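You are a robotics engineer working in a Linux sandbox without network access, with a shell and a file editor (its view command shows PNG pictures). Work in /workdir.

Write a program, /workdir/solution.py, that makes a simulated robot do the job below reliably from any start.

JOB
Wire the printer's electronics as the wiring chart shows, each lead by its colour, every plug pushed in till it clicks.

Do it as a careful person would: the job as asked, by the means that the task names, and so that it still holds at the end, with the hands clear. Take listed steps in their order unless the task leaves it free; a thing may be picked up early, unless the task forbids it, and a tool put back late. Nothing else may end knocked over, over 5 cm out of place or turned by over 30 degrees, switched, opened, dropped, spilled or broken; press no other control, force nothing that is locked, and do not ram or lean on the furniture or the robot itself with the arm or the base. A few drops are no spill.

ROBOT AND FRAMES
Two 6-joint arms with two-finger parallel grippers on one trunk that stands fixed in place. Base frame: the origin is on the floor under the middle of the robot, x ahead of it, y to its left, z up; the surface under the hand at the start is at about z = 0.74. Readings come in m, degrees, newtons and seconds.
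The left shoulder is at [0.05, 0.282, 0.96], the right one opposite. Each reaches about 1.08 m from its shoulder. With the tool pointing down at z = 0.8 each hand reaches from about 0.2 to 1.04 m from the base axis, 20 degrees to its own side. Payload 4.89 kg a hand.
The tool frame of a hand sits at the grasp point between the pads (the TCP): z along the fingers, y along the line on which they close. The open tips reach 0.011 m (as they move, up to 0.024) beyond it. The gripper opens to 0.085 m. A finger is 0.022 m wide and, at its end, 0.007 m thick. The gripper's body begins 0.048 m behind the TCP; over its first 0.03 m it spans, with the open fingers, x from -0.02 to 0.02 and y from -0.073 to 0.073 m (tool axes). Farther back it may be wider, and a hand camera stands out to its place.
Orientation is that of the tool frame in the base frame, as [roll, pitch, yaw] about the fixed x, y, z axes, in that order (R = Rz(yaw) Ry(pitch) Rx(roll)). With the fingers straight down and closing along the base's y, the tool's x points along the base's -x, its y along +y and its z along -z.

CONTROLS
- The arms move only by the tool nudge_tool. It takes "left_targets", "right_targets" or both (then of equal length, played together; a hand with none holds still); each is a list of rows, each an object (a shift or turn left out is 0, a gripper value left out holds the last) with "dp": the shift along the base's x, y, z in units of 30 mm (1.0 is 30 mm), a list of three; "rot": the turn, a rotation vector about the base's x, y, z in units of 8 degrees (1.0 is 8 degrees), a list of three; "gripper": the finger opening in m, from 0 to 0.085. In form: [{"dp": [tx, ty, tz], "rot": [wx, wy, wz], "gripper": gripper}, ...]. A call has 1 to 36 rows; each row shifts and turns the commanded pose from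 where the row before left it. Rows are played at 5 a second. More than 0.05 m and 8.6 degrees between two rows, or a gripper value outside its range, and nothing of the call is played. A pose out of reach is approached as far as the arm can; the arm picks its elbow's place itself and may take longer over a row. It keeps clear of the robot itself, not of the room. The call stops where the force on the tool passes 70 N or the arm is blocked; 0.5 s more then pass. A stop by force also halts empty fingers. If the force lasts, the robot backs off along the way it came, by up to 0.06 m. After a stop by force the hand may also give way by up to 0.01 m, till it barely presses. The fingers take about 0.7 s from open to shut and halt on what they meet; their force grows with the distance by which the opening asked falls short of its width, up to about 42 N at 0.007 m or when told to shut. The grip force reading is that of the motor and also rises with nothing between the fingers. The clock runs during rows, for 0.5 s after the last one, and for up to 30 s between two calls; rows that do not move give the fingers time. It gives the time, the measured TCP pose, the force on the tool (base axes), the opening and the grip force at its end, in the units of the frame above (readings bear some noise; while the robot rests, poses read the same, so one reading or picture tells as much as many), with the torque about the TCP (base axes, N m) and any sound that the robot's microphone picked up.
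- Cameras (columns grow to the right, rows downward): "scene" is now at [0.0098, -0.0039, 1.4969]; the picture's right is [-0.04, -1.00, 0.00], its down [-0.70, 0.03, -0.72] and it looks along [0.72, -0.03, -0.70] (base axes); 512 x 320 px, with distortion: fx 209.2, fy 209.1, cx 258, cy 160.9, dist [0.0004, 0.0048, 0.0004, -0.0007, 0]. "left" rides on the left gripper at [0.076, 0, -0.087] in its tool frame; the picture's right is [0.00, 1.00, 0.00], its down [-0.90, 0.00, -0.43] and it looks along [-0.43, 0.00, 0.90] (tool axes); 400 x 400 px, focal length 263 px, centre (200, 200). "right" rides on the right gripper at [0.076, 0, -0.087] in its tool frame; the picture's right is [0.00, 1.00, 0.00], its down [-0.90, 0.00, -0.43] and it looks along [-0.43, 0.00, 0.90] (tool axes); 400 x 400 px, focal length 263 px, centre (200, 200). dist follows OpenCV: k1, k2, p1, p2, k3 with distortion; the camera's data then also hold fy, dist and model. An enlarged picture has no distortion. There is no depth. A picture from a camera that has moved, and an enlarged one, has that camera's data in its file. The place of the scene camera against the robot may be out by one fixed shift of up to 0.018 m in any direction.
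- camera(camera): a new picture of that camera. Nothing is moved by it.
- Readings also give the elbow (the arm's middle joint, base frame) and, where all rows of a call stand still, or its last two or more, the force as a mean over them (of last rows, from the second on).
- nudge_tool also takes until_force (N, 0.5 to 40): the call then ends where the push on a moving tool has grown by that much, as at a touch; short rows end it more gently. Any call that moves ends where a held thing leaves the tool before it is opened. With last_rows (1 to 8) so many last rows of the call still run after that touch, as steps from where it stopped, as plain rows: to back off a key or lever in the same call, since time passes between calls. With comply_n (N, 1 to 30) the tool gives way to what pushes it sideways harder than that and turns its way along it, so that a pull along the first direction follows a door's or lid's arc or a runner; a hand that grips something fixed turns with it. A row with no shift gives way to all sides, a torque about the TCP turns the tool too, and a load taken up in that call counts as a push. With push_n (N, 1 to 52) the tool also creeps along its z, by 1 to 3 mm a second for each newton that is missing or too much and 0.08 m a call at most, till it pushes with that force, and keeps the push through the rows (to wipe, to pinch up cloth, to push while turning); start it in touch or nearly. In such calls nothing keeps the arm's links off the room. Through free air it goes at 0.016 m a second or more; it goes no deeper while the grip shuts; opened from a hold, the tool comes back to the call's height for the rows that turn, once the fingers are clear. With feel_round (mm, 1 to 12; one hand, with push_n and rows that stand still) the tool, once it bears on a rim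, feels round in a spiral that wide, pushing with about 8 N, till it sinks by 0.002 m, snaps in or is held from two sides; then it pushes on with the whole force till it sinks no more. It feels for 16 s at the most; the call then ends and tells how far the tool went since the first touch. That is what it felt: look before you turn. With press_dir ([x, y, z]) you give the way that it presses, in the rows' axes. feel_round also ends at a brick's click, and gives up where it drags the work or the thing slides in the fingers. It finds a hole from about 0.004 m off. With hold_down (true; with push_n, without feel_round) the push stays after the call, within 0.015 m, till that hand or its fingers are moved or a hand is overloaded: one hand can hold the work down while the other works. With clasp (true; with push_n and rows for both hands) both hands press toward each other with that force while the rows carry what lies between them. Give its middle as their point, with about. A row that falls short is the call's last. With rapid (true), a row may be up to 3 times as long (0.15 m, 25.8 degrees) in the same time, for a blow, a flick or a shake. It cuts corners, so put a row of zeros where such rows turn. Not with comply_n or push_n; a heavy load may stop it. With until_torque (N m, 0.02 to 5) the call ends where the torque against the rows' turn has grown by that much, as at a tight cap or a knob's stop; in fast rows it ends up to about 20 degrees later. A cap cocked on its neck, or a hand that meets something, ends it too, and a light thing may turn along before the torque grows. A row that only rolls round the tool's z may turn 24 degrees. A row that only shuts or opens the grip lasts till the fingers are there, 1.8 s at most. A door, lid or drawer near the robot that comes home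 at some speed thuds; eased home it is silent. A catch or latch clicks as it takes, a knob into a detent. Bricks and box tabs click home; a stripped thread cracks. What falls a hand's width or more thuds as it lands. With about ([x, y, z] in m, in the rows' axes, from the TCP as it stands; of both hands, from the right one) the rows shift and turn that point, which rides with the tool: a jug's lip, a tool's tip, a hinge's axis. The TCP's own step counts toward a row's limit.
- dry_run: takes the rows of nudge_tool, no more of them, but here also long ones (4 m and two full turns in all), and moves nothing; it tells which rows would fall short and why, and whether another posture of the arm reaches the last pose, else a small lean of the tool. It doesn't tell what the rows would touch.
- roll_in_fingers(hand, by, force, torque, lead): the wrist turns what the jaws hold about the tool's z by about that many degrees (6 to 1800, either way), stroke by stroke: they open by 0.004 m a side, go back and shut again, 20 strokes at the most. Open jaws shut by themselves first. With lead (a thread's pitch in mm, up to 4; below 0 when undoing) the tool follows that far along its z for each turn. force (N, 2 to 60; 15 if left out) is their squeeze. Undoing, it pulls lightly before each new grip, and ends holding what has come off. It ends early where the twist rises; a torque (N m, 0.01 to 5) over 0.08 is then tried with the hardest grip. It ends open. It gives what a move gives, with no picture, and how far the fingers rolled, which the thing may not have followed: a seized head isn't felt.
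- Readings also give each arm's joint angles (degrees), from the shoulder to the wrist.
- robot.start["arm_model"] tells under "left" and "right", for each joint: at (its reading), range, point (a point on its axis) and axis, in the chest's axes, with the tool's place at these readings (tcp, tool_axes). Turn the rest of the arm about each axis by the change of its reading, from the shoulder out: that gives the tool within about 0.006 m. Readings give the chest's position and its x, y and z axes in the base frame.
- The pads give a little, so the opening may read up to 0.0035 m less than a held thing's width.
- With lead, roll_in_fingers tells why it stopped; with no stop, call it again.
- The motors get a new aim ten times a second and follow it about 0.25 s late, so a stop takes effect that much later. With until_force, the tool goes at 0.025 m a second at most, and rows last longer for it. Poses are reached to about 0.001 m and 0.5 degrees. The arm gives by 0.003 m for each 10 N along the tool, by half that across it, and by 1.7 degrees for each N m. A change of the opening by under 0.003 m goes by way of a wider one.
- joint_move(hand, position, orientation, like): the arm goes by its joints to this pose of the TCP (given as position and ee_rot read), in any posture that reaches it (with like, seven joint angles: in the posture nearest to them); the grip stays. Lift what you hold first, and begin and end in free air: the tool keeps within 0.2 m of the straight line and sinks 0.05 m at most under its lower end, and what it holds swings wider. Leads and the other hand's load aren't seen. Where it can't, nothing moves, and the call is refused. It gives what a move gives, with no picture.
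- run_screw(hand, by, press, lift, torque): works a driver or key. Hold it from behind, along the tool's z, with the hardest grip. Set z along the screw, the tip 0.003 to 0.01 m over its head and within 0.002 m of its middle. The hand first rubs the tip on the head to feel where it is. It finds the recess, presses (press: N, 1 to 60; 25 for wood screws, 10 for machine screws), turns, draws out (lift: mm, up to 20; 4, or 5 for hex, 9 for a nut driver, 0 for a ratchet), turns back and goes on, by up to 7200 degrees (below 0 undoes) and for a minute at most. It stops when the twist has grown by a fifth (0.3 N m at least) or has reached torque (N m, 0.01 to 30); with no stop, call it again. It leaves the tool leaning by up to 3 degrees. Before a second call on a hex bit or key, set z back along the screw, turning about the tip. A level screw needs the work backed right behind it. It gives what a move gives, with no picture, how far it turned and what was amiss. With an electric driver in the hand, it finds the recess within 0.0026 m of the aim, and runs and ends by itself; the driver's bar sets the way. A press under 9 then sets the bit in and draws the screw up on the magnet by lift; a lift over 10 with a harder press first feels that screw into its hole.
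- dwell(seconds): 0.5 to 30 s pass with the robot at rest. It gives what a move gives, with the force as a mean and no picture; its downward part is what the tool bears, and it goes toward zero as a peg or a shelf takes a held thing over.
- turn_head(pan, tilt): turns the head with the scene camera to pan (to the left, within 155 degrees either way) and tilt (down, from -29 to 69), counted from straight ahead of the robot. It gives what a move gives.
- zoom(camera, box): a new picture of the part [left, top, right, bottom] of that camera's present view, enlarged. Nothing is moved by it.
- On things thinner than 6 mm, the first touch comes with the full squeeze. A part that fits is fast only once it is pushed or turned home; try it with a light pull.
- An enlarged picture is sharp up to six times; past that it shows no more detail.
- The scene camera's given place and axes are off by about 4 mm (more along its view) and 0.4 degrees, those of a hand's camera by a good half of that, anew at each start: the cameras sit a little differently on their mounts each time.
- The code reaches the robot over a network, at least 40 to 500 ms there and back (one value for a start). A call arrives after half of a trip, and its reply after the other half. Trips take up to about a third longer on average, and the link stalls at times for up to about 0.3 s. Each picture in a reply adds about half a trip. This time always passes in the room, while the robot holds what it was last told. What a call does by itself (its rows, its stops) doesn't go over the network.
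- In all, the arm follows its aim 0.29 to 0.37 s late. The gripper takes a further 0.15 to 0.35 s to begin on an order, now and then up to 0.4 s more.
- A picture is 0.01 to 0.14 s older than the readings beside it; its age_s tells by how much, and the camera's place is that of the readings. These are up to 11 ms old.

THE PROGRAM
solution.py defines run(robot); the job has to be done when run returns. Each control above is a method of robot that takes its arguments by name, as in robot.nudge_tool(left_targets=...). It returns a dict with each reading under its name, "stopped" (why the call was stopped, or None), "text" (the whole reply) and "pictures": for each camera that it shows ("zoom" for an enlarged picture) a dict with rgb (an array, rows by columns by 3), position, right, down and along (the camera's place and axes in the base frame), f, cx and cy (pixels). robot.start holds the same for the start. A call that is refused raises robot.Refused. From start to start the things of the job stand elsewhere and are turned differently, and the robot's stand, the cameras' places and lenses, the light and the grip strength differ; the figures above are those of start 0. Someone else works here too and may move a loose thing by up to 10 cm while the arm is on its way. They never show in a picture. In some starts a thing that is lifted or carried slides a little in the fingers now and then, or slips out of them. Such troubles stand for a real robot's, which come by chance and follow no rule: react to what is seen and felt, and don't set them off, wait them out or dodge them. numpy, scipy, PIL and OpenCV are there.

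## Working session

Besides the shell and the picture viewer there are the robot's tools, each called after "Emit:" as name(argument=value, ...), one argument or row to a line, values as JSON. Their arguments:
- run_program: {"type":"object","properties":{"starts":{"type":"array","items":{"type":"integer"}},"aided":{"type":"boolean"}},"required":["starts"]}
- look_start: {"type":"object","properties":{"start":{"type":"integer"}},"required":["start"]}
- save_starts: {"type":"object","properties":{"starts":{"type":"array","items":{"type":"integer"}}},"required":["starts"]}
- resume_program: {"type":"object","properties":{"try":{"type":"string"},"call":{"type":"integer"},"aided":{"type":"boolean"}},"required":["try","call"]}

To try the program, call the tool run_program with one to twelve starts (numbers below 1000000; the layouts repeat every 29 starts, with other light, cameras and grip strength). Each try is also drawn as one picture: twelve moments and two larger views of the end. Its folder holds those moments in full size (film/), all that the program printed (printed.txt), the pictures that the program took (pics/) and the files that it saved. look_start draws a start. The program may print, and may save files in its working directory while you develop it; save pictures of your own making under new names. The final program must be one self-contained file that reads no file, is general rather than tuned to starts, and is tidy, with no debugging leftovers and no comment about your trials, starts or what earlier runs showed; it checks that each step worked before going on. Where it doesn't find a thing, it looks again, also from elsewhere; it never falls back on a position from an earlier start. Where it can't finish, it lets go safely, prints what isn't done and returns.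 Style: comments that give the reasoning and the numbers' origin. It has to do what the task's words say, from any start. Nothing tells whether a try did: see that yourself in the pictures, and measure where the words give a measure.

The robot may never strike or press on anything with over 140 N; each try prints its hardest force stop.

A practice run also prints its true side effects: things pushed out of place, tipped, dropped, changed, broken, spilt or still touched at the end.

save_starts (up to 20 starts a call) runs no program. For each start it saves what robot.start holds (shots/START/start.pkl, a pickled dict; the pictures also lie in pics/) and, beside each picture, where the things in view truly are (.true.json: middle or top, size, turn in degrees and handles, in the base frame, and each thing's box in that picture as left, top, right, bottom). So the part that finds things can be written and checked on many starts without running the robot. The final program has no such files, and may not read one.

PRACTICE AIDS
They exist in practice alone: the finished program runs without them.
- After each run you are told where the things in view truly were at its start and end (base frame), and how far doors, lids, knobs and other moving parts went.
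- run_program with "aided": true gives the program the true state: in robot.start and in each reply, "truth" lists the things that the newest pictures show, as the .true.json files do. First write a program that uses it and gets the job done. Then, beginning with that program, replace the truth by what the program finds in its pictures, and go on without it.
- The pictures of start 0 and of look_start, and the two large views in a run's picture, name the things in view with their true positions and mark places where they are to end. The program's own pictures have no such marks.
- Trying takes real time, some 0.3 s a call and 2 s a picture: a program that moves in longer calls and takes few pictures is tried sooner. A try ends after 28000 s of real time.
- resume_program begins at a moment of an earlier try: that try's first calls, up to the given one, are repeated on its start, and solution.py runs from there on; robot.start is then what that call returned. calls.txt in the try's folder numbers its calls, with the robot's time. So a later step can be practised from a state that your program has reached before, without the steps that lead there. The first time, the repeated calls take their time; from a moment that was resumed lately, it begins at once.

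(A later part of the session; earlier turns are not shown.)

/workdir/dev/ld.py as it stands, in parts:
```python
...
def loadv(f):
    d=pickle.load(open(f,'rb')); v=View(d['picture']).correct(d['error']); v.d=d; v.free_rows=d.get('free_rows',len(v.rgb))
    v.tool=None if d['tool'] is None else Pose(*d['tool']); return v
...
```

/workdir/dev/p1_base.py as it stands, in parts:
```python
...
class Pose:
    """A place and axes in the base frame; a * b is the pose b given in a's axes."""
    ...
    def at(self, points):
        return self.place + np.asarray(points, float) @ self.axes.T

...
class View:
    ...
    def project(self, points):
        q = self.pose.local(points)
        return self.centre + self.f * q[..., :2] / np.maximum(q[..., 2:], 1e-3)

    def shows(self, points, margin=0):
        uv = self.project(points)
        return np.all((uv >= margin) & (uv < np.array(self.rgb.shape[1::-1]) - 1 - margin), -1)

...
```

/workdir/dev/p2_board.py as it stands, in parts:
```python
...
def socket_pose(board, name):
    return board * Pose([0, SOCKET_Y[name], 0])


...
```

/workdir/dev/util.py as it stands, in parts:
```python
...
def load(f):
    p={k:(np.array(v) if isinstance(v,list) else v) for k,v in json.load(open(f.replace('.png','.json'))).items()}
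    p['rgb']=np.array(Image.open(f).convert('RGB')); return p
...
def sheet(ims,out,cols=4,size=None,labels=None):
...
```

```bash
cd /workdir/dev; cat p2_board.py; cat show.sh seq.py vw.py ld.py
```

```text
# ---------------------------------------------------------------- the board

def spot_board(bot):
    """The board's rough pose from the scene camera, by its plywood and three circuit boards."""
    level, cell = TABLE + 0.025, 0.004
    view = bot.picture("scene", box_corners([0.55, -0.6, level], [1.2, 0.75, level]), "board")
    table = np.median(tint(view.flatten(np.array([0.5, -0.3, TABLE]), [0, 0.01, 0], [0.01, 0, 0],
                                        (60, 25))).reshape(-1, 3), 0)
    red_green, blue_green, _ = np.moveaxis(tint(view.rgb) - table, -1, 0)
    masks = np.stack([(blue_green < -0.3) & (red_green > 0.1) & (red_green < 0.6),
                      (blue_green < -0.3) & (red_green < -0.15),
                      red_green > 0.7,
                      blue_green > 0.2], -1).astype(np.float32)
    # Plywood, green, red and blue board as (x from, x to, y from, y to) in the board's frame.
    patches = [(0.0, 0.11, -0.345, 0.345), (0.005, 0.11, -0.102, 0.102),
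               (0.005, 0.092, -0.300, -0.212), (0.005, 0.092, 0.206, 0.268)]
    x, y = np.meshgrid(np.arange(-0.02, 0.13, cell), np.arange(-0.37, 0.37, cell), indexing="ij")
    model = np.stack([(x >= a) & (x <= b) & (y >= c) & (y <= d) for a, b, c, d in patches], -1)
    model[..., 0] &= ~model[..., 1:].any(-1)
    best = (0.0, None)
    for yaw in range(-20, 21):
        area = Pose([0.85, 0.05, level], frame(yaw))
        corner = np.array([-0.35, -0.8, 0])
        flat = view.flatten(area.at(corner), area.axes[:, 1] * cell, area.axes[:, 0] * cell, (400, 175), masks)
        _, score, _, (column, row) = cv2.minMaxLoc(
            cv2.matchTemplate(flat, model.astype(np.float32), cv2.TM_CCOEFF_NORMED))
        if score > best[0]:
            place = area.at(corner + [row * cell + 0.02, column * cell + 0.37, 0])
            best = score, Pose([place[0], place[1], TABLE + MOUTH_HEIGHT], area.axes)
    log("spot_board", best)  #DBG
    return best[1] if best[0] > 0.4 else None


def mouth_in(view, mouth, slack):
    """The pixel of a white socket's dark mouth (13.6 x 6 mm) within slack of its pose, or None."""
    cell = 0.00025
    y, z = np.meshgrid(np.arange(-40, 41) * cell, np.arange(-26, 27) * cell)
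    blur = max(0.0006, 0.5 * np.linalg.norm(mouth.place - view.pose.place) / view.f) / cell
    model = ndimage.gaussian_filter(((abs(y) > 0.0068) | (abs(z) > 0.003)).astype(np.float32), blur)
    reach = int(slack / cell)
    flat = view.flatten(mouth.at([0, -(40 + reach) * cell, -(26 + reach) * cell]), mouth.axes[:, 1] * cell,
                        mouth.axes[:, 2] * cell, (81 + 2 * reach, 53 + 2 * reach))
    flat = ndimage.gaussian_filter(flat.mean(-1, dtype=np.float32), 0.0004 / cell)
    scores = cv2.matchTemplate(flat, model, cv2.TM_CCOEFF_NORMED)
    _, score, _, (column, row) = cv2.minMaxLoc(scores)
    if score < 0.8 or not (0 < column < 2 * reach and 0 < row < 2 * reach):
        return None
    peak = [(a - c) / (2 * (a - 2 * b + c))
            for a, b, c in (scores[row, column - 1:column + 2], scores[row - 1:row + 2, column])]
    return view.project(mouth.at([0, (column + peak[0] - reach) * cell, (row + peak[1] - reach) * cell]))


def socket_pose(board, name):
    return board * Pose([0, SOCKET_Y[name], 0])


def sightings(board, views, slack):
    """The white sockets' mouths that the views show, as (camera, view, place on the board, pixel)."""
    found = []
    for camera, view in views:
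        for name in WHITE_SOCKETS:
            mouth = socket_pose(board, name)
            if view.shows(mouth.at([[0, 0.012, 0], [0, -0.012, 0]]), 4).all():
                pixel = mouth_in(view, mouth, slack)
                if pixel is not None:
                    found.append((camera, view, [0, SOCKET_Y[name], 0], pixel))
    return found


def fit_board(board, seen):
    """Fits the board's pose and the cameras' mounting errors to sightings, and corrects their views.

    Returns the board, the errors, and how many mouths the fit explains for each camera."""
    # The task states how far the mounts may be off; the scene camera has an extra fixed shift.
    spread = np.array([[0.01] * 3 + [0.007] * 3] + [[0.002, 0.002, 0.003] + [0.004] * 3] * 2)

    def unpack(v):
        return Pose(v[:3], frame(v[3])), dict(zip(CAMERAS, v[4:].reshape(3, 6) * spread))

    def misses(pose, errors):
        """How far each ray passes by its mouth, in standard errors.

        The hands' places are read to 0.1 mm; a scene camera pixel spans about 1 mm."""
        return np.array([(view.correct(errors[camera]).project(pose.at(place)) - pixel) / view.f
                         * view.pose.local(pose.at(place))[2] / (0.0008 if camera == "scene" else 0.0002)
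                         for camera, view, place, pixel in seen]).reshape(-1, 2)

    def misfit(v):
        return np.concatenate([[(v[2] - TABLE - MOUTH_HEIGHT) / 0.001], v[4:] / 2, misses(*unpack(v)).ravel()])

    begin = np.concatenate([board.place, [board.yaw], np.zeros(18)])
    board, errors = unpack(least_squares(misfit, begin, loss="soft_l1", x_scale=[1e-3] * 3 + [0.1] + [1] * 18).x)
    explained = [sighting[0] for sighting, miss in zip(seen, misses(board, errors)) if np.hypot(*miss) < 2]
    log("fit_board", board, {c: "%d/%d" % (explained.count(c), sum(s[0] == c for s in seen)) for c in CAMERAS}, {c: np.round(np.r_[e[:3] * 1000, np.degrees(e[3:])], 2) for c, e in errors.items()})  #DBG
    return board, errors, {camera: explained.count(camera) for camera in CAMERAS}


def look_at_sockets(bot, hand, board):
    """Views of the mouths with one hand's camera.

    A mounting error turns with the hand while the board stays, so views from very different
    directions tell the two apart."""
    views = []
    for yaw, slope, distance in ((-40, 50, 0.25), (0, 62, 0.24), (40, 45, 0.25), (0, 22, 0.22)):
        for y in SIDE[hand] * np.arange(0.085, 0.28, 0.02) + 0.015:
            pose = bot.aim(hand, board.at([0, y, 0]), board.yaw + yaw, slope, distance, 10)
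            if bot.reaches(hand, pose):
                bot.move(hand, pose, opening=0.085)
                views.append((hand, bot.picture(hand, board.at([[0, y - 0.13, 0], [0, y + 0.13, 0]]), "cal")))
                break
    bot.park(hand)
    return views


def measure_board(bot):
    """Finds the board to about 0.3 mm and calibrates the cameras on it.  None if it isn't found."""
    bot.errors = {camera: np.zeros(6) for camera in CAMERAS}
    board = spot_board(bot)
    if board is None:
        return None
    far = [("scene", bot.picture("scene", board.at(box_corners([0, y - 0.17, 0], [0, y + 0.17, 0])), "cal"))
           for y in (-0.07, 0.19)]
    seen = sightings(board, far, 0.012)
    board = fit_board(board, seen)[0]
    bot.wall = board.place[1] + 0.72
    near = [view for hand in HANDS for view in look_at_sockets(bot, hand, board)]
    # The scene camera's errors add up to 32 mm at most; the hands see most mouths where the board truly is.
    shifts = np.arange(-0.032, 0.033, 0.008)
    board = max((board.shifted([x, y, 0]) for x in shifts for y in shifts),
                key=lambda trial: len(sightings(trial, near, 0.007)))
    board = fit_board(board, seen + sightings(board, near, 0.007))[0]
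    for slack in (0.012, 0.004):
        board, bot.errors, counts = fit_board(board, sightings(board, far + near, slack))
    return board if counts["scene"] >= 4 and min(counts[hand] for hand in HANDS) >= 7 else None


def read_chart(bot, board):
    """The pair of sockets for each colour of lead, from the bars on the chart.  None if it can't be read."""
    # Each bar's tint less that of the paper 16 mm below it, in the order of COLOURS.
    inks = np.array([[0.9, -0.1, -0.9], [-0.7, -0.5, -0.85], [-0.4, 0.55, -0.8], [0.15, -1.0, -0.45], [0, 0, -1.35]])
    view = bot.picture("scene", board.at(box_corners([0.2, -0.25, -0.08], [0.2, 0.25, 0.26])), "chart")
    # Laid on an upright plane 0.2 m behind the mouths, the bars are 100 mm long and 52 mm apart.
    cell = 0.002
    flat = view.flatten(board.at([0.2, 0.25, 0.26]), -board.axes[:, 1] * cell, -UP * cell, (250, 170))
    flat = cv2.blur(tint(flat), (35, 1))
    misfit = np.linalg.norm((flat[:-8] - flat[8:])[:, :, None] - inks, axis=-1)
    misfit = ndimage.minimum_filter1d(misfit, 9, axis=0)
    bars = np.stack([misfit[26 * row:len(misfit) - 26 * (4 - row)] for row in range(5)], 2).reshape(-1, 5, 5)
    # The three motor leads have like plugs; the yellow and the black one fit only their own sockets.
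    kinds = np.array([0, 0, 0, 1, 2])
    bars[:, kinds[:, None] != kinds] = np.inf
    bars = bars[np.argmin(bars.min(2).sum(1))]
    chart = {COLOURS[ink]: pair for ink, pair in zip(bars.argmin(1), CHART_ROWS)}
    log("chart", chart, bars.min(1))  #DBG
    return chart if len(chart) == len(COLOURS) and bars.min(1).max() < 0.7 else None
#!/bin/bash
# one line a step; -q leaves out the steps that went plainly
python3 - "$@" <<'PY'
import sys,re
Q='-q' in sys.argv
for d in [a for a in sys.argv[1:] if a!='-q']:
    print('==',d)
    cur=''; t=''; odd=False; n=0
    for l in open(d+'/log.txt'):
        l=l.rstrip()
        m=re.match(r'   #(\d+) t=([\d.]+)',l)
        if m:
            t=m.group(2)
            for w in ('pop','thud','leant','out of reach','blocked','other arm','short','scrap'):
                if w in l: cur+=' <%s#%s>'%(w,m.group(1)); odd=True
        elif l.startswith('STEP'):
            w=l.split(); g=re.search(r'goal (.*?) over',l).group(1); n+=1
            cur='%s %s %s %s%s %s'%(w[1],w[2],w[3],w[4][0],w[5],g if not g.startswith('[') else '')
        elif l.startswith('  seen None'): cur+=' unseen'
        elif l.startswith('  seen'):
            p=[float(x) for x in re.search(r'\| (.*?)\]',l).group(1).split()]
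            m=re.search(r"TRUE \['\[(.*?)\] y(-?\d+) t(\d+)",l)
            v=[float(x) for x in m.group(1).split()] if m else [0,0,0]
            dp=p[1]-(int(m.group(3))-90) if m else 0
            if abs(p[1])>4 or abs(p[2])>6: cur+=' (p%d r%d)'%(p[1],p[2]); odd=True
            if max(abs(v[0])/2,abs(v[1]),abs(v[2]))>1.05 or abs(dp)>3: cur+=' err(%s p%.0f)'%(' '.join(m.group(1).split()),dp); odd=True
        elif l.startswith('  gripped'):
            w=float(l.split()[-3])*1000
            if not (15.5<w<16.6 or ('black' in cur and 11.3<w<12.5)): cur+=' w%.1f'%w; odd=True
        elif l.startswith('  roll_over'): cur+=' roll'+l.split()[1]
        elif l.startswith('SAB'): cur+=' | '+l; odd=True
        elif 'REFUSED' in l: cur+=l; odd=True
        elif l.startswith('  held'):
            m=re.search(r"TRUE \['\[(.*?)\] y(-?\d+) t(\d+)",l)
            if m and (abs(int(m.group(3))-90)>3 or abs(float(m.group(1).split()[2]))>1.05): cur+=' held(%s t%s)'%(' '.join(m.group(1).split()),m.group(3)); odd=True
        elif l.startswith('  edge'):
            if abs(float(l.split()[2]))>1.1: cur+=' e%s/%s'%tuple(l.split()[2:4]); odd=True
        elif l.startswith('  pushed'):
            if 'True' not in l: cur+=' p%s!'%(l.split('[')[1].split()[0]); odd=True
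        elif l.startswith('  felt'): cur+=' '+l.strip()
        elif l.startswith('RESULT'):
            r=' '.join(l.split()[3:])
            if r!='done' or odd or not Q: print(cur,*(['->',r] if r!='done' else []))
            cur=''; odd=False
        elif l.startswith('PRESS'): print(cur,l); cur=''
    print(cur,'steps',n,'t',t)
PY
# usage: seq.py RUNDIR OUT [first last]  -- top-down mosaics of the surveys
import sys,os
RD=os.path.abspath(sys.argv[1]); out=os.path.abspath(sys.argv[2])
exec(open('/workdir/dev/ld.py').read())
fs=sorted(glob.glob(RD+'/v*_survey.pkl'))
s=pickle.load(open(sorted(glob.glob(RD+'/s0*.pkl'))[0],'rb')); board=Pose(*s['board']); table=board.shifted(-MOUTH_HEIGHT*UP)
ims=[];labels=[]
cell=float(os.environ.get('CELL',0.0016))
lo,hi=(int(sys.argv[3]),int(sys.argv[4])) if len(sys.argv)>3 else (0,9999)
for a,b in zip(fs[::2],fs[1::2]):
    n=int(os.path.basename(b)[1:5])
    if not lo<=n<=hi: continue
    im=None
    size=(int(1.1/cell),int(0.6/cell))
    for f in (a,b):
        v=loadv(f)
        o=table.at([0.06,0.57,0.003])
        fl=v.flatten(o,-table.axes[:,1]*cell,-table.axes[:,0]*cell,size)
        m=v.flatten(o,-table.axes[:,1]*cell,-table.axes[:,0]*cell,size,np.ones(v.rgb.shape[:2],np.float32))>0.99
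        if im is None: im=fl
        else: im[m]=fl[m]
    ims.append(im); labels.append(n)
sheet(ims,out,cols=int(os.environ.get('COLS',3)),labels=labels)
import sys
A=sys.argv[1:]
exec(open('/workdir/dev/ld.py').read())
ims=[];labels=[]
for a in A:
    run,ns=a.split('/')
    for n in ns.split(','):
        f=glob.glob('/workdir/runs/%s/v%04d_*.pkl'%(run,int(n)))[0]; ims.append(loadv(f).rgb); labels.append(run[-8:]+' '+os.path.basename(f)[:-4])
sheet(ims,'/tmp/a.png',cols=int(os.environ.get('COLS',3)),labels=labels,size=int(os.environ.get('SIZE',400)))
import sys,glob,pickle,os
sys.path.insert(0,'/workdir/dev')
from util import sheet
os.makedirs('/tmp/w',exist_ok=True); os.chdir('/tmp/w')
for _f in sorted(glob.glob('/workdir/dev/p[0-9]_*.py')): exec(compile(open(_f).read(),_f,'exec'))
def loadv(f):
    d=pickle.load(open(f,'rb')); v=View(d['picture']).correct(d['error']); v.d=d; v.free_rows=d.get('free_rows',len(v.rgb))
    v.tool=None if d['tool'] is None else Pose(*d['tool']); return v
import json,time
def true_plugs(T,colour):
    out=[]
    for t in (T["things"] if isinstance(T,dict) else T):
        if t["name"]==colour+" plug":
            p=Pose(t["centre"],frame(t["yaw"]+90)); out.append(p.shifted(p.axes[:,0]*(0.005-TIP_LENGTH[colour]/2)))
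    return out
def draw_plug(v,colour,pose,im=None,c=(255,0,255)):
    im=v.rgb.copy() if im is None else im
    for part in plug_parts(colour):
        h=cv2.convexHull(np.round(v.project(pose.at(part))*16).astype(np.int32))
        cv2.polylines(im,[h],True,c,1,cv2.LINE_AA,4)
    return im
def paint(g):
    im=np.zeros(g.seen.shape+(3,))+60*g.table[...,None]
    for c,rgb in dict(red=(255,0,0),green=(0,255,0),blue=(0,80,255),yellow=(255,255,0),black=(255,255,255)).items(): im+=g.maps[c][...,None]*rgb
    return np.clip(im,0,255).astype(np.uint8)[::-1,::-1].copy()
CHART=dict(zip(COLOURS,CHART_ROWS))
```

```bash
cd /workdir/dev; ./show.sh ../runs/026_start95 | head -40; awk '/^STEP #135 /,/^RESULT/' ../runs/026_start95/log.txt | cut -c1-260
```

```text
== ../runs/026_start95
#26 clear red r20 
#45 tow blue l0 
#56 insert blue l20 Z MOTOR
#77 insert blue r20 Z
#95 clear yellow l20 
#114 insert yellow r20 EXTRUDER
#135 insert yellow r20 EXT held(-0.6 0.3 -1.7 t90) e-1.2/0.5 p-3.1! felt [-0.0029 0.0009 0.0042 | -2.2 -8.7 -3.8] False -> slid
#160 insert yellow r20 EXT (p-1 r-9) p-13.4! felt [-0.0112 0.0109 0.0026 | 0.7 -1.3 -2.6] False -> slid
#183 insert yellow r20 EXT (p-3 r-6) p-13.8! felt [-0.0112 0.0105 -0.0006 | 0.3 -6.0 2.3] False -> slid
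#207 insert yellow r20 EXT (p-1 r-11) p-13.3! felt [-0.0108 0.0060 -0.0047 | 0.1 -3.7 0.6] False -> slid
#231 insert green l20 Y
#256 insert green l20 Y MOTOR
#273 insert red l20 X MOTOR (p-4 r-2)
#297 insert red l20 X held(-0.5 0. -0.1 t95)
#314 insert black l20 RELAY held(-0.1 0.2 -1.6 t94) e-1.4/0.66 p5.9! -> slid
#337 insert black l20 RELAY
#358 tow black l0 
#369 tow black l0 
#380 insert black l20 HEAT err(0.4 0.4 -1.5 p-0) held(0.7 0.2 -1.5 t91)
#398 insert yellow r20 EXT (p-1 r-9) p-13.4! felt [-0.0108 0.0047 -0.0038 | 0.8 -3.0 0.8] False -> slid
#423 insert yellow l20 EXT (p0 r-11) p-13.1! felt [-0.0108 0.0114 -0.0054 | -0.1 -1.6 0.6] False -> slid
#450 insert yellow r20 EXT (p0 r-11) p-13.2! felt [-0.0109 0.0058 0.0000 | 0.4 -3.1 -0.4] False -> slid
#474 insert yellow r20 EXT (p0 r-12) p-13.4! felt [-0.0103 0.0042 0.0019 | 0.1 -1.1 -0.0] False -> slid
#499 insert yellow l20 EXT (p0 r-13) p-13.1! felt [-0.0111 0.0063 -0.0048 | -0.0 -1.8 0.9] False -> slid
#525 insert yellow l20 EXT (p0 r-11) held(-0.3 0.2 -1.3 t88) p-12.8! felt [-0.0081 0.0068 0.0006 | 0.3 -4.3 1.0] False -> slid
#550 insert yellow r30 EXT (p0 r-11) p-12.6! felt [-0.0097 0.0008 -0.0061 | -0.4 -5.7 0.9] False -> slid
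#574 insert yellow l20 EXT (p0 r-11) p-13.2! felt [-0.0108 0.0074 0.0020 | 0.1 -3.0 0.2] False -> slid
#596 insert yellow r20 EXT (p0 r-11) p-11.8! felt [-0.0110 0.0053 0.0063 | 0.5 -10.0 -0.8] False -> slid
#620 insert yellow r20 EXT (p0 r-11) p-11.9! felt [-0.0110 0.0058 0.0066 | -1.0 -3.3 -1.3] False -> slid
#648 insert yellow l20 EXT (p0 r-12) p-12.5! felt [-0.0105 0.0070 0.0034 | -0.1 -4.7 0.3] False -> slid
#672 insert yellow r30 EXT (p0 r-8) p-12.5! felt [-0.0111 0.0088 0.0045 | -1.5 -7.7 -1.0] False -> slid
#696 insert yellow r20 EXT (p0 r-12) p-12.2! felt [-0.0118 0.0099 0.0034 | -0.3 -9.1 -1.4] False -> slid
#724 insert yellow l20 EXT (p0 r-12) p-13.3! felt [-0.0115 0.0079 0.0073 | 0.3 -9.4 1.6] False -> slid
#747 insert yellow r20 EXT (p0 r-12) p-10.9! felt [-0.0103 0.0109 0.0046 | -1.3 -4.2 -1.8] False -> slid
#771 insert yellow l20 EXT (p1 r-13) p-11.9! felt [-0.0110 -0.0050 -0.0040 | 0.6 -4.5 3.2] False -> slid
#793 insert yellow r20 EXT (p0 r-12) p-13.8! felt [-0.0109 0.0123 -0.0035 | 0.5 -3.2 0.3] False -> slid
#817 insert yellow r30 EXT (p1 r-12) p-13.! felt [-0.0110 -0.0022 0.0041 | -3.0 -4.0 -4.1] False -> slid
#841 insert yellow r20 EXT (p0 r-13) p-12.6! felt [-0.0108 -0.0031 0.0060 | 0.6 -2.0 0.3] False -> slid
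#866 insert yellow r30 EXT (p1 r-11) p-11.5! felt [-0.0095 0.0062 0.0050 | 1.2 -9.5 0.8] False -> slid
STEP #135 insert yellow right 20 cost 0.36 thing [-0.3825 -0.1415 0.0057 | 163.8 0.0 0.0] goal EXT over [] cpu 1.0
   #136 t=326.8 right 22 [0.4810 -0.1439 0.8344 | 164.2 19.8 -0.1] F [ 0.1  0.3 -0.2] open 0.0235  
   #137 picture right pre [0, 77, 156, 233] 
   #138 t=328.8 right 3 [0.5037 -0.0654 0.8223 | 163.8 20.1 0.1] F [ 0.  -0.9 -0.6] open 0.0235  
   #139 picture right pre [117, 81, 287, 250] 
  fits [([0.4915 -0.0613 0.7468 | 163.2 -2.9 -2.4], 1.097), ([0.4915 -0.0613 0.7468 | 163.2 -2.9 -2.4], 1.097), ([0.4915 -0.0613 0.7468 | 163.2 -2.9 -2.4], 1.097), ([0.4940 -0.0628 0.7477 | 165.4 -1.3 104.6], 0.959), ([0.4934 -0.0623 0.7481 | 164.4 -0.5 -44.4]
  seen [0.0011 -0.0005 0.0008 | -0.6 -2.9 -2.4] [('yellow', 1.11, 1.0, 0)] TRUE ['[ 0.1 -0.1  0.2] y1 t87 z[0.739, 0.754]']
   #140 t=332.4 right 3 [0.4996 -0.0652 0.7830 | 164.2 17.1 -2.6] F [1.  0.3 0.5] open 0.0235  
   #141 t=334.2 right 6 [0.4987 -0.0630 0.7667 | 164.2 17.1 -2.5] F [-1.8 -0.1  1.9] open 0.024 {'until_force': 5} 
   #142 t=336.1 right 3 [0.4988 -0.0630 0.7669 | 164.2 17.1 -2.5] F [ 0.1 -1.1  2.6] open 0.0162  
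  gripped [0.4915 -0.0613 0.7468 | 163.2 -2.9 -2.4] 0.0162 above -0.0018
   #143 t=351.7 right 24 [0.7316 -0.0264 0.8243 | -0.3 20.1 0.3] F [-0.3 -0.3  0.4] open 0.0162 {'until_force': 4} 
   #144 picture right held [161, 192, 246, 278] 
  held TRUE ['[-0.6  0.3 -1.7] y1 t90 z[0.797, 0.81]']
  edge yellow -1.2 0.5
   #145 t=354.1 right 8 [0.8314 0.0406 0.8053 | -0.2 19.8 -0.4] F [-0.7 -0.5  0.6] open 0.0162  
   #146 t=355.1 right 2 [0.8394 0.0398 0.8029 | 0.1 20.2 0.1] F [-0.6 -0.6  1. ] open 0.0162  
   #147 t=356.0 right 1 [0.8397 0.0396 0.8031 | 0.1 20.2 0.1] F [-0.9  0.  -0.2] open 0.0162  
   #148 t=356.9 right 1 [0.8409 0.0395 0.8041 | 0.1 19.7 0.0] F [-1.1 -0.3  0.3] open 0.0159  
  before [-13.6  -0.    0.1]
   #149 t=359.5 right 11 [0.8514 0.0394 0.8053 | 0.2 19.7 -0.1] F [-0.6  1.4  1.7] open 0.0159 {'until_force': 18} ["stopped in row 10 (right hand): the force on the tool changed by as much as was asked; the commanded pose now lies on the row's line, as far al
  pushed [-3.1 -0.2  1.3] False
   #150 t=375.9 right 2 [0.8546 0.0420 0.8091 | -0.9 11.3 -3.8] F [-4.  -1.   0.8] open 0.0159 {'push_n': 20, 'feel_round': 4, 'press_dir': [np.float64(0.9999999569860102), np.float64(0.00029330526374048523), np.float64(0.0)]} ['the right tool went since the f
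  felt [-0.0029 0.0009 0.0042 | -2.2 -8.7 -3.8] False
   #151 t=378.4 right 9 [0.8263 0.0417 0.8096 | -1.0 11.1 -3.9] F [ 0.4 -0.8  0.5] open 0.0159  
   #152 t=379.5 right 2 [0.8259 0.0437 0.8236 | -1.0 11.1 -4.0] F [ 0.9 -0.4 -0.1] open 0.0159  
   #153 t=381.0 right 4 [0.7560 0.0582 0.8237 | 0.1 20.1 0.1] F [-0.2 -0.1 -0.4] open 0.0159  
   #154 t=382.5 right 4 [0.7561 0.0602 0.7791 | 0.1 20.1 0.1] F [-0.8  0.5 -0.7] open 0.0159  
   #155 t=384.4 right 6 [0.7567 0.0597 0.7673 | 0.1 20.1 0.1] F [-0.7  0.2  0.8] open 0.0159 {'until_force': 3} ["stopped in row 6 (right hand): the force on the tool changed by as much as was asked; the commanded pose now lies on the row's line, as far along 
   #156 t=386.2 right 3 [0.7567 0.0597 0.7673 | 0.1 20.1 0.1] F [0.2 0.3 0.2] open 0.024  
RESULT insert yellow slid
```

```bash
cd /workdir/dev; ls ../runs/026_start95 | head -80 | tr '\n' ' '; ls ../runs/026_start95/film; cat > /tmp/z.py <<'E'
import sys
exec(open('/workdir/dev/ld.py').read())
RD='/workdir/runs/026_start95'
s=pickle.load(open(sorted(glob.glob(RD+'/s0*.pkl'))[0],'rb')); board=Pose(*s['board'])
ims=[];labels=[]
for f in sorted(glob.glob(RD+'/v*_survey.pkl')):
    n=int(os.path.basename(f)[1:5])
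    v=loadv(f)
    m=socket_pose(board,'EXT')
    if not v.shows(m.place,20): continue
    if n not in (76,94,113,134,159,182,206,230,397,422,865) : continue
    uv=v.project(m.at([-0.03,0,-0.01])).astype(int)
    c=v.rgb[max(0,uv[1]-50):uv[1]+70,max(0,uv[0]-60):uv[0]+80]
    ims.append(cv2.resize(c,None,fx=3.5,fy=3.5,interpolation=cv2.INTER_CUBIC)); labels.append(n)
print(v.rgb.shape)
sheet(ims,'/tmp/a.png',cols=4,labels=labels)
E
python3 /tmp/z.py
```

```text
calls.txt e0030.pkl e0060.pkl e0081.pkl e0099.pkl e0118.pkl e0139.pkl e0164.pkl e0187.pkl e0211.pkl e0235.pkl e0260.pkl e0277.pkl e0301.pkl e0318.pkl e0341.pkl e0384.pkl e0402.pkl e0427.pkl e0454.pkl e0478.pkl e0503.pkl e0529.pkl e0554.pkl e0578.pkl e0600.pkl e0624.pkl e0652.pkl e0676.pkl e0700.pkl e0728.pkl e0751.pkl e0775.pkl e0797.pkl e0821.pkl e0845.pkl e0870.pkl e0894.pkl e0928.pkl e0953.pkl e0977.pkl e1000.pkl film film.png h0068.pkl h0086.pkl h0126.pkl h0144.pkl h0169.pkl h0193.pkl h0243.pkl h0265.pkl h0285.pkl h0306.pkl h0326.pkl h0350.pkl h0389.pkl h0407.pkl h0432.pkl h0459.pkl h0508.pkl h0534.pkl h0559.pkl h0606.pkl h0629.pkl h0657.pkl h0705.pkl h0733.pkl h0756.pkl h0802.pkl h0826.pkl h0850.pkl h0899.pkl h0933.pkl h0958.pkl h1005.pkl log.txt pics printed.txt s0026.pkl 00_0s.png
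01_58s.png
02_114s.png
03_201s.png
04_352s.png
05_555s.png
06_942s.png
07_1159s.png
08_1429s.png
09_1758s.png
10_2183s.png
11_2679s.png
(320, 512, 3)Traceback (most recent call last):
  File "/tmp/z.py", line 16, in <module>
    sheet(ims,'/tmp/a.png',cols=4,labels=labels)
    ~~~~~^^^^^^^^^^^^^^^^^^^^^^^^^^^^^^^^^^^^^^^
  File "/workdir/dev/util.py", line 17, in sheet
    w=max(i.size[0] for i in ims); h=max(i.size[1] for i in ims)
ValueError: max() iterable argument is empty
```

View /tmp/a.png

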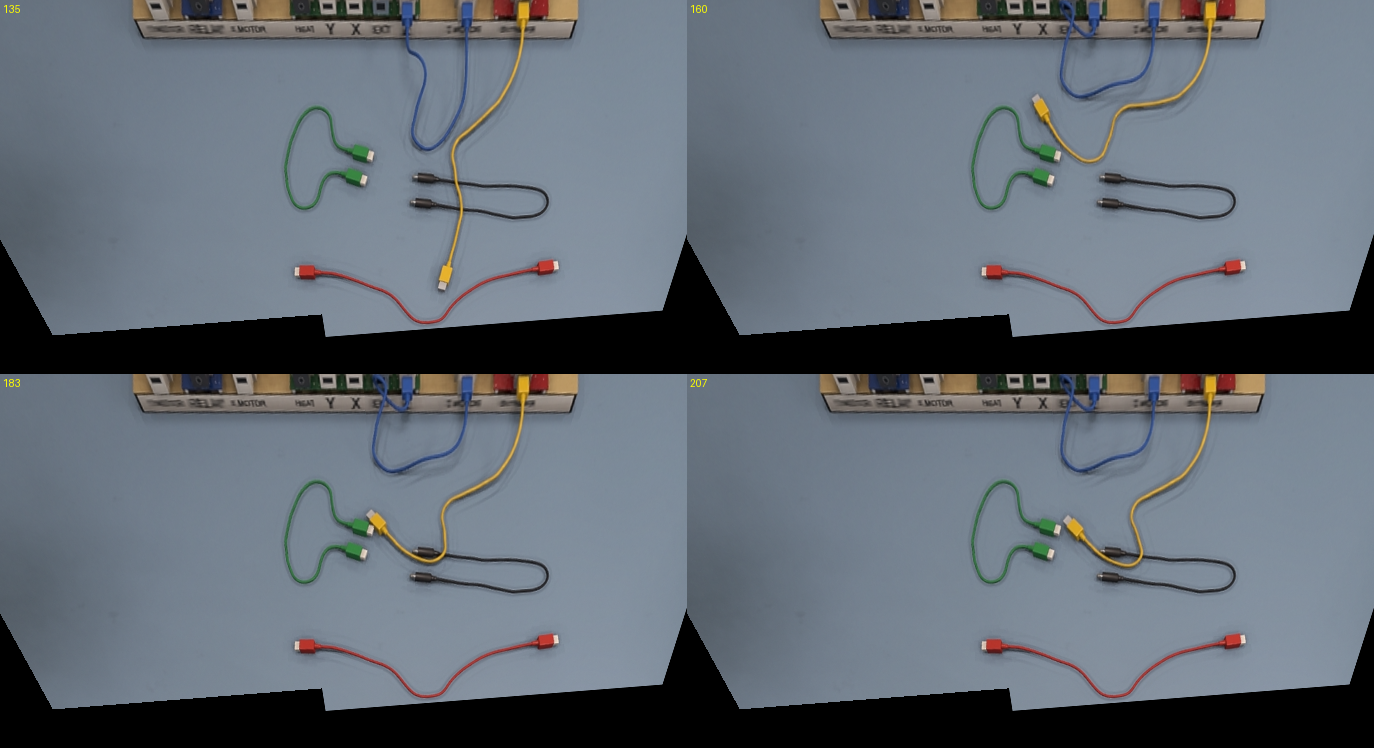

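```bash
cd /workdir/dev; cat > /tmp/z.py <<'E'
import sys
exec(open('/workdir/dev/ld.py').read())
RD='/workdir/runs/026_start95'
s=pickle.load(open(sorted(glob.glob(RD+'/s0*.pkl'))[0],'rb')); board=Pose(*s['board'])
ims=[];labels=[]
for f in sorted(glob.glob(RD+'/v*_survey.pkl')):
    n=int(os.path.basename(f)[1:5])
    v=loadv(f)
    m=socket_pose(board,'EXT')
    if n not in (76,94,134,159,182,397,865,1012) : continue
    uv=v.project(m.at([-0.03,0,-0.01])).astype(int)
    print(n,uv)
    c=v.rgb[max(0,uv[1]-50):uv[1]+70,max(0,uv[0]-60):uv[0]+80]
    ims.append(cv2.resize(c,None,fx=3,fy=3,interpolation=cv2.INTER_CUBIC)); labels.append(n)
for n in (139,144,169):
    f=glob.glob(RD+'/v%04d_*.pkl'%n)[0]; ims.append(loadv(f).rgb); labels.append(n)
sheet(ims,'/tmp/a.png',cols=4,labels=labels)
E
python3 /tmp/z.py
```

```text
76 [107  26]
94 [107  26]
134 [107  26]
159 [107  26]
182 [107  26]
397 [107  26]
865 [107  26]
```

View /tmp/a.png

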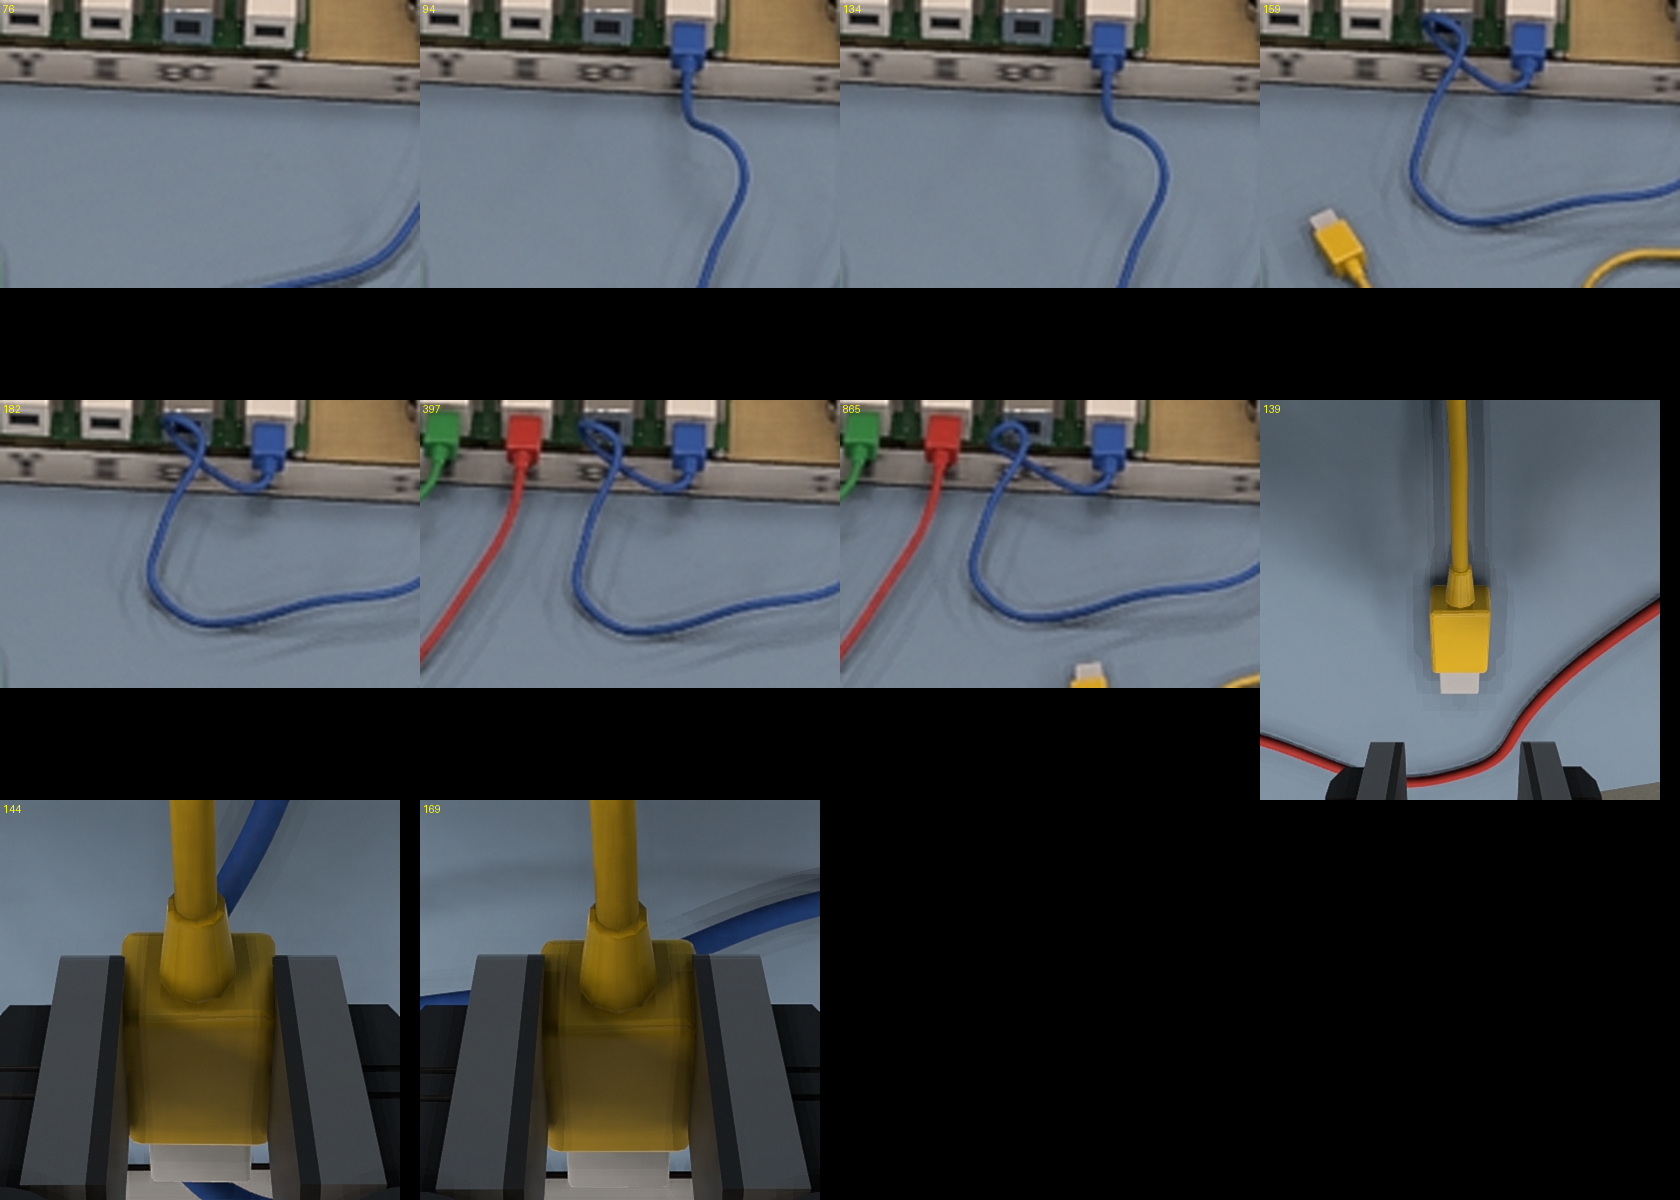

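```bash
cd /workdir/dev; ./show.sh ../runs/026_start95 | tail -7; tail -32 ../runs/026_start95/log.txt | cut -c1-230; echo; ./show.sh ../runs/026_start91; grep -h "  pushed" ../runs/02[3-6]*/log.txt | grep True | awk '{gsub(/[\[\]]/," "); print $2}' | sort -n | awk '{a[NR]=$1} END{print NR, a[1],a[2],a[3],a[int(NR*0.05)],a[int(NR*0.5)],a[int(NR*0.95)],a[NR]}'
```

```text
 PRESS X True []
 PRESS Y True []
 PRESS HEAT True []
 PRESS X MOTOR True []
 PRESS RELAY True []
 PRESS Y MOTOR True []
 steps 45 t 2678.8
PRESS HEAT True []
   #1079 t=2625.0 left 3 [0.8519 0.1601 0.8429 | -0.3 20.2 -0.1] F [-0.2 -0.9  0.2] open 0.0195  
   #1080 t=2628.7 left 15 [0.4598 0.3645 1.1973 | 0.0 0.1 0.3] F [-0.8 -0.7  0.5] open 0.0399  
   #1081 t=2632.0 left 13 [0.8533 0.2459 0.8804 | 0.3 19.7 -0.2] F [-0.2 -0.3 -0.1] open 0.0238  
   #1082 t=2633.7 left 5 [0.8527 0.2516 0.8183 | -0.2 20.1 -0.2] F [-0.3  0.2 -0.2] open 0.0238  
   #1083 t=2635.6 left 6 [0.8518 0.2465 0.8060 | 0.1 20.1 0.4] F [-0.1  0.3  0.8] open 0.0238 {'until_force': 3} 
   #1084 t=2637.2 left 3 [0.8517 0.2486 0.8063 | 0.3 20.1 0.6] F [-1.3  5.1  1.2] open 0.0156  
   #1085 t=2638.8 left 7 [0.8520 0.2486 0.8066 | 0.1 19.6 0.8] F [-2.1  1.7 -0.5] open 0.0156 {'until_force': 18} ["stopped in row 5 (left hand): the force on the tool changed by as much as was asked; the commanded pose now lies o
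   #1086 t=2640.3 left 3 [0.8532 0.2479 0.8068 | 0.3 20.1 0.3] F [ 0.2  0.3 -1. ] open 0.0236  
PRESS X MOTOR True []
   #1087 t=2641.6 left 3 [0.8547 0.2480 0.8413 | 0.3 20.1 0.4] F [-0.1 -0.5  0.5] open 0.024  
   #1088 t=2645.3 left 15 [0.4572 0.3603 1.1992 | -0.4 0.4 -0.3] F [ 0.7 -0.3 -0.1] open 0.0402  
   #1089 t=2648.6 left 13 [0.8513 0.3136 0.8745 | -0.0 19.4 0.4] F [ 1.1 -0.6 -0.2] open 0.0198  
   #1090 t=2650.1 left 4 [0.8531 0.3166 0.8192 | 0.2 20.0 -0.1] F [0.3 0.6 0.3] open 0.0198  
   #1091 t=2651.9 left 6 [0.8531 0.3137 0.8077 | 0.2 20.0 -0.1] F [ 0.5  0.7 -0.3] open 0.0198 {'until_force': 3} 
   #1092 t=2653.8 left 3 [0.8531 0.3137 0.8079 | 0.1 20.5 -0.1] F [ 0.7 -0.3  1.3] open 0.0121  
   #1093 t=2655.5 left 7 [0.8534 0.3133 0.8075 | 0.3 19.9 0.3] F [0.4 3.9 0. ] open 0.0121 {'until_force': 18} ["stopped in row 5 (left hand): the force on the tool changed by as much as was asked; the commanded pose now lies on t
   #1094 t=2657.2 left 3 [0.8543 0.3128 0.8077 | 0.0 20.4 -0.2] F [-0.5  0.  -0.5] open 0.0197  
PRESS RELAY True []
   #1095 t=2658.4 left 3 [0.8536 0.3114 0.8432 | 0.0 20.4 -0.2] F [ 0.7 -0.9  0.1] open 0.0197  
   #1096 t=2662.1 left 15 [0.4624 0.3611 1.1992 | -0.2 -0.1 0.1] F [-0.3 -0.5  0.2] open 0.041  
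   #1097 t=2665.4 left 13 [0.8515 0.3775 0.8758 | 0.5 19.6 -0.2] F [0.  0.5 0.2] open 0.0237  
   #1098 t=2666.9 left 4 [0.8511 0.3806 0.8207 | 0.0 20.2 -0.1] F [ 0.2 -0.3 -0.4] open 0.0237  
   #1099 t=2669.0 left 7 [0.8534 0.3795 0.8052 | -0.2 20.1 0.4] F [-0.2 -0.4  0.2] open 0.0237 {'until_force': 3} 
   #1100 t=2670.7 left 3 [0.8533 0.3794 0.8052 | -0.1 20.1 0.4] F [0.4 0.4 0.3] open 0.016  
   #1101 t=2672.1 left 7 [0.8535 0.3793 0.8053 | 0.0 19.8 0.5] F [-1.8 -0.2  3.3] open 0.016 {'until_force': 18} ["stopped in row 4 (left hand): the force on the tool changed by as much as was asked; the commanded pose now lies on
   #1102 t=2673.8 left 3 [0.8540 0.3796 0.8046 | -0.1 20.2 0.5] F [ 1.  -0.3 -0.5] open 0.0235  
PRESS Y MOTOR True []
   #1103 t=2675.1 left 3 [0.8544 0.3781 0.8400 | -0.1 20.3 0.5] F [ 0.6 -0.3 -0.1] open 0.0235  
   #1104 t=2678.8 left 15 [0.4580 0.3613 1.1999 | -0.1 -0.1 -0.6] F [ 0.6  0.1 -0.2] open 0.0395  
   #1105 picture scene survey [232, 138, 399, 243] 
   #1106 picture scene survey [102, 133, 261, 233] 

== ../runs/026_start91
#26 clear yellow l20 
#45 clear green r10 
#64 clear blue l20 
#83 insert red r20 X
#106 insert red l20 X MOTOR
#124 insert green l20 Y -> out of reach
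#128 insert green r20 Y held(1.1 0.1 -0.5 t100)
#148 insert green l20 Y MOTOR
#171 insert blue l30 Z MOTOR held(0.1 -0.6 1.1 t89)
#192 insert blue r20 Z
#209 insert black l20 HEAT
#232 insert black l20 RELAY
#252 insert yellow r20 EXTRUDER held(0.8 0.5 -0.5 t86)
#274 insert yellow r20 EXT held(-0.7 -0.2 -1.5 t89) e-1.8/0.0 held(-0.6 0.4 -2.4 t89) e-1.8/0.0 -> slid
#293 insert yellow r20 EXT (p0 r-41)
 steps 15 t 765.6
158 -1.3 -0.9 -0.9 -0.7 0.3 1.1 2.7
```

```bash
cd /workdir/dev; cat sab4.py; echo ------; cat ../runs/026_start95/printed.txt | tail -30 | cut -c1-300; cat ../runs/026_start91/printed.txt | tail -30 | cut -c1-300; ls ../runs/026_start91 | grep -v pkl
```

```text
_work = Wiring.work
def _sab(self):
    bot = self.bot
    for colour in COLOURS:
        self.survey()
        found = self.ground.plugs(colour, 2)
        if len(found) < 2 or np.linalg.norm(found[0].place - found[1].place) > 0.05: continue
        mid = Pose((found[0].place + found[1].place) / 2, found[0].axes)
        for hand, tilt in [(h, t) for t in (0, 10, 20) for h in HANDS]:
            g = grasp_pose(mid, tilt).shifted(0.001 * UP)
            if self.gets_to(hand, 0.07, g, g.shifted(0.08 * UP)):
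                bot.move(hand, g.shifted(0.08 * UP), opening=0.072)
                self.lower(hand, g, 4)
                w = bot.grip(hand, 2 * PLUG_WIDTH[colour] - 0.002)
                bot.move(hand, g.shifted(0.03 * UP), g.shifted(0.001 * UP), step=0.015)
                bot.grip(hand, 2 * PLUG_WIDTH[colour] + 0.008)
                log("SAB squeezed", colour, w)
                bot.park(hand)
                break
    _work(self)
Wiring.work = _sab
_tows = Planner.tows
def _t(self, ground, colour, plug, cable):
    T = _tows(self, ground, colour, plug, cable)
    for s in T: s.cost += 2.5
    return T
Planner.tows = _t
------
All ten plugs have clicked in.
All ten plugs have clicked in.
calls.txt
film
film.png
log.txt
pics
printed.txt
solution.py
```

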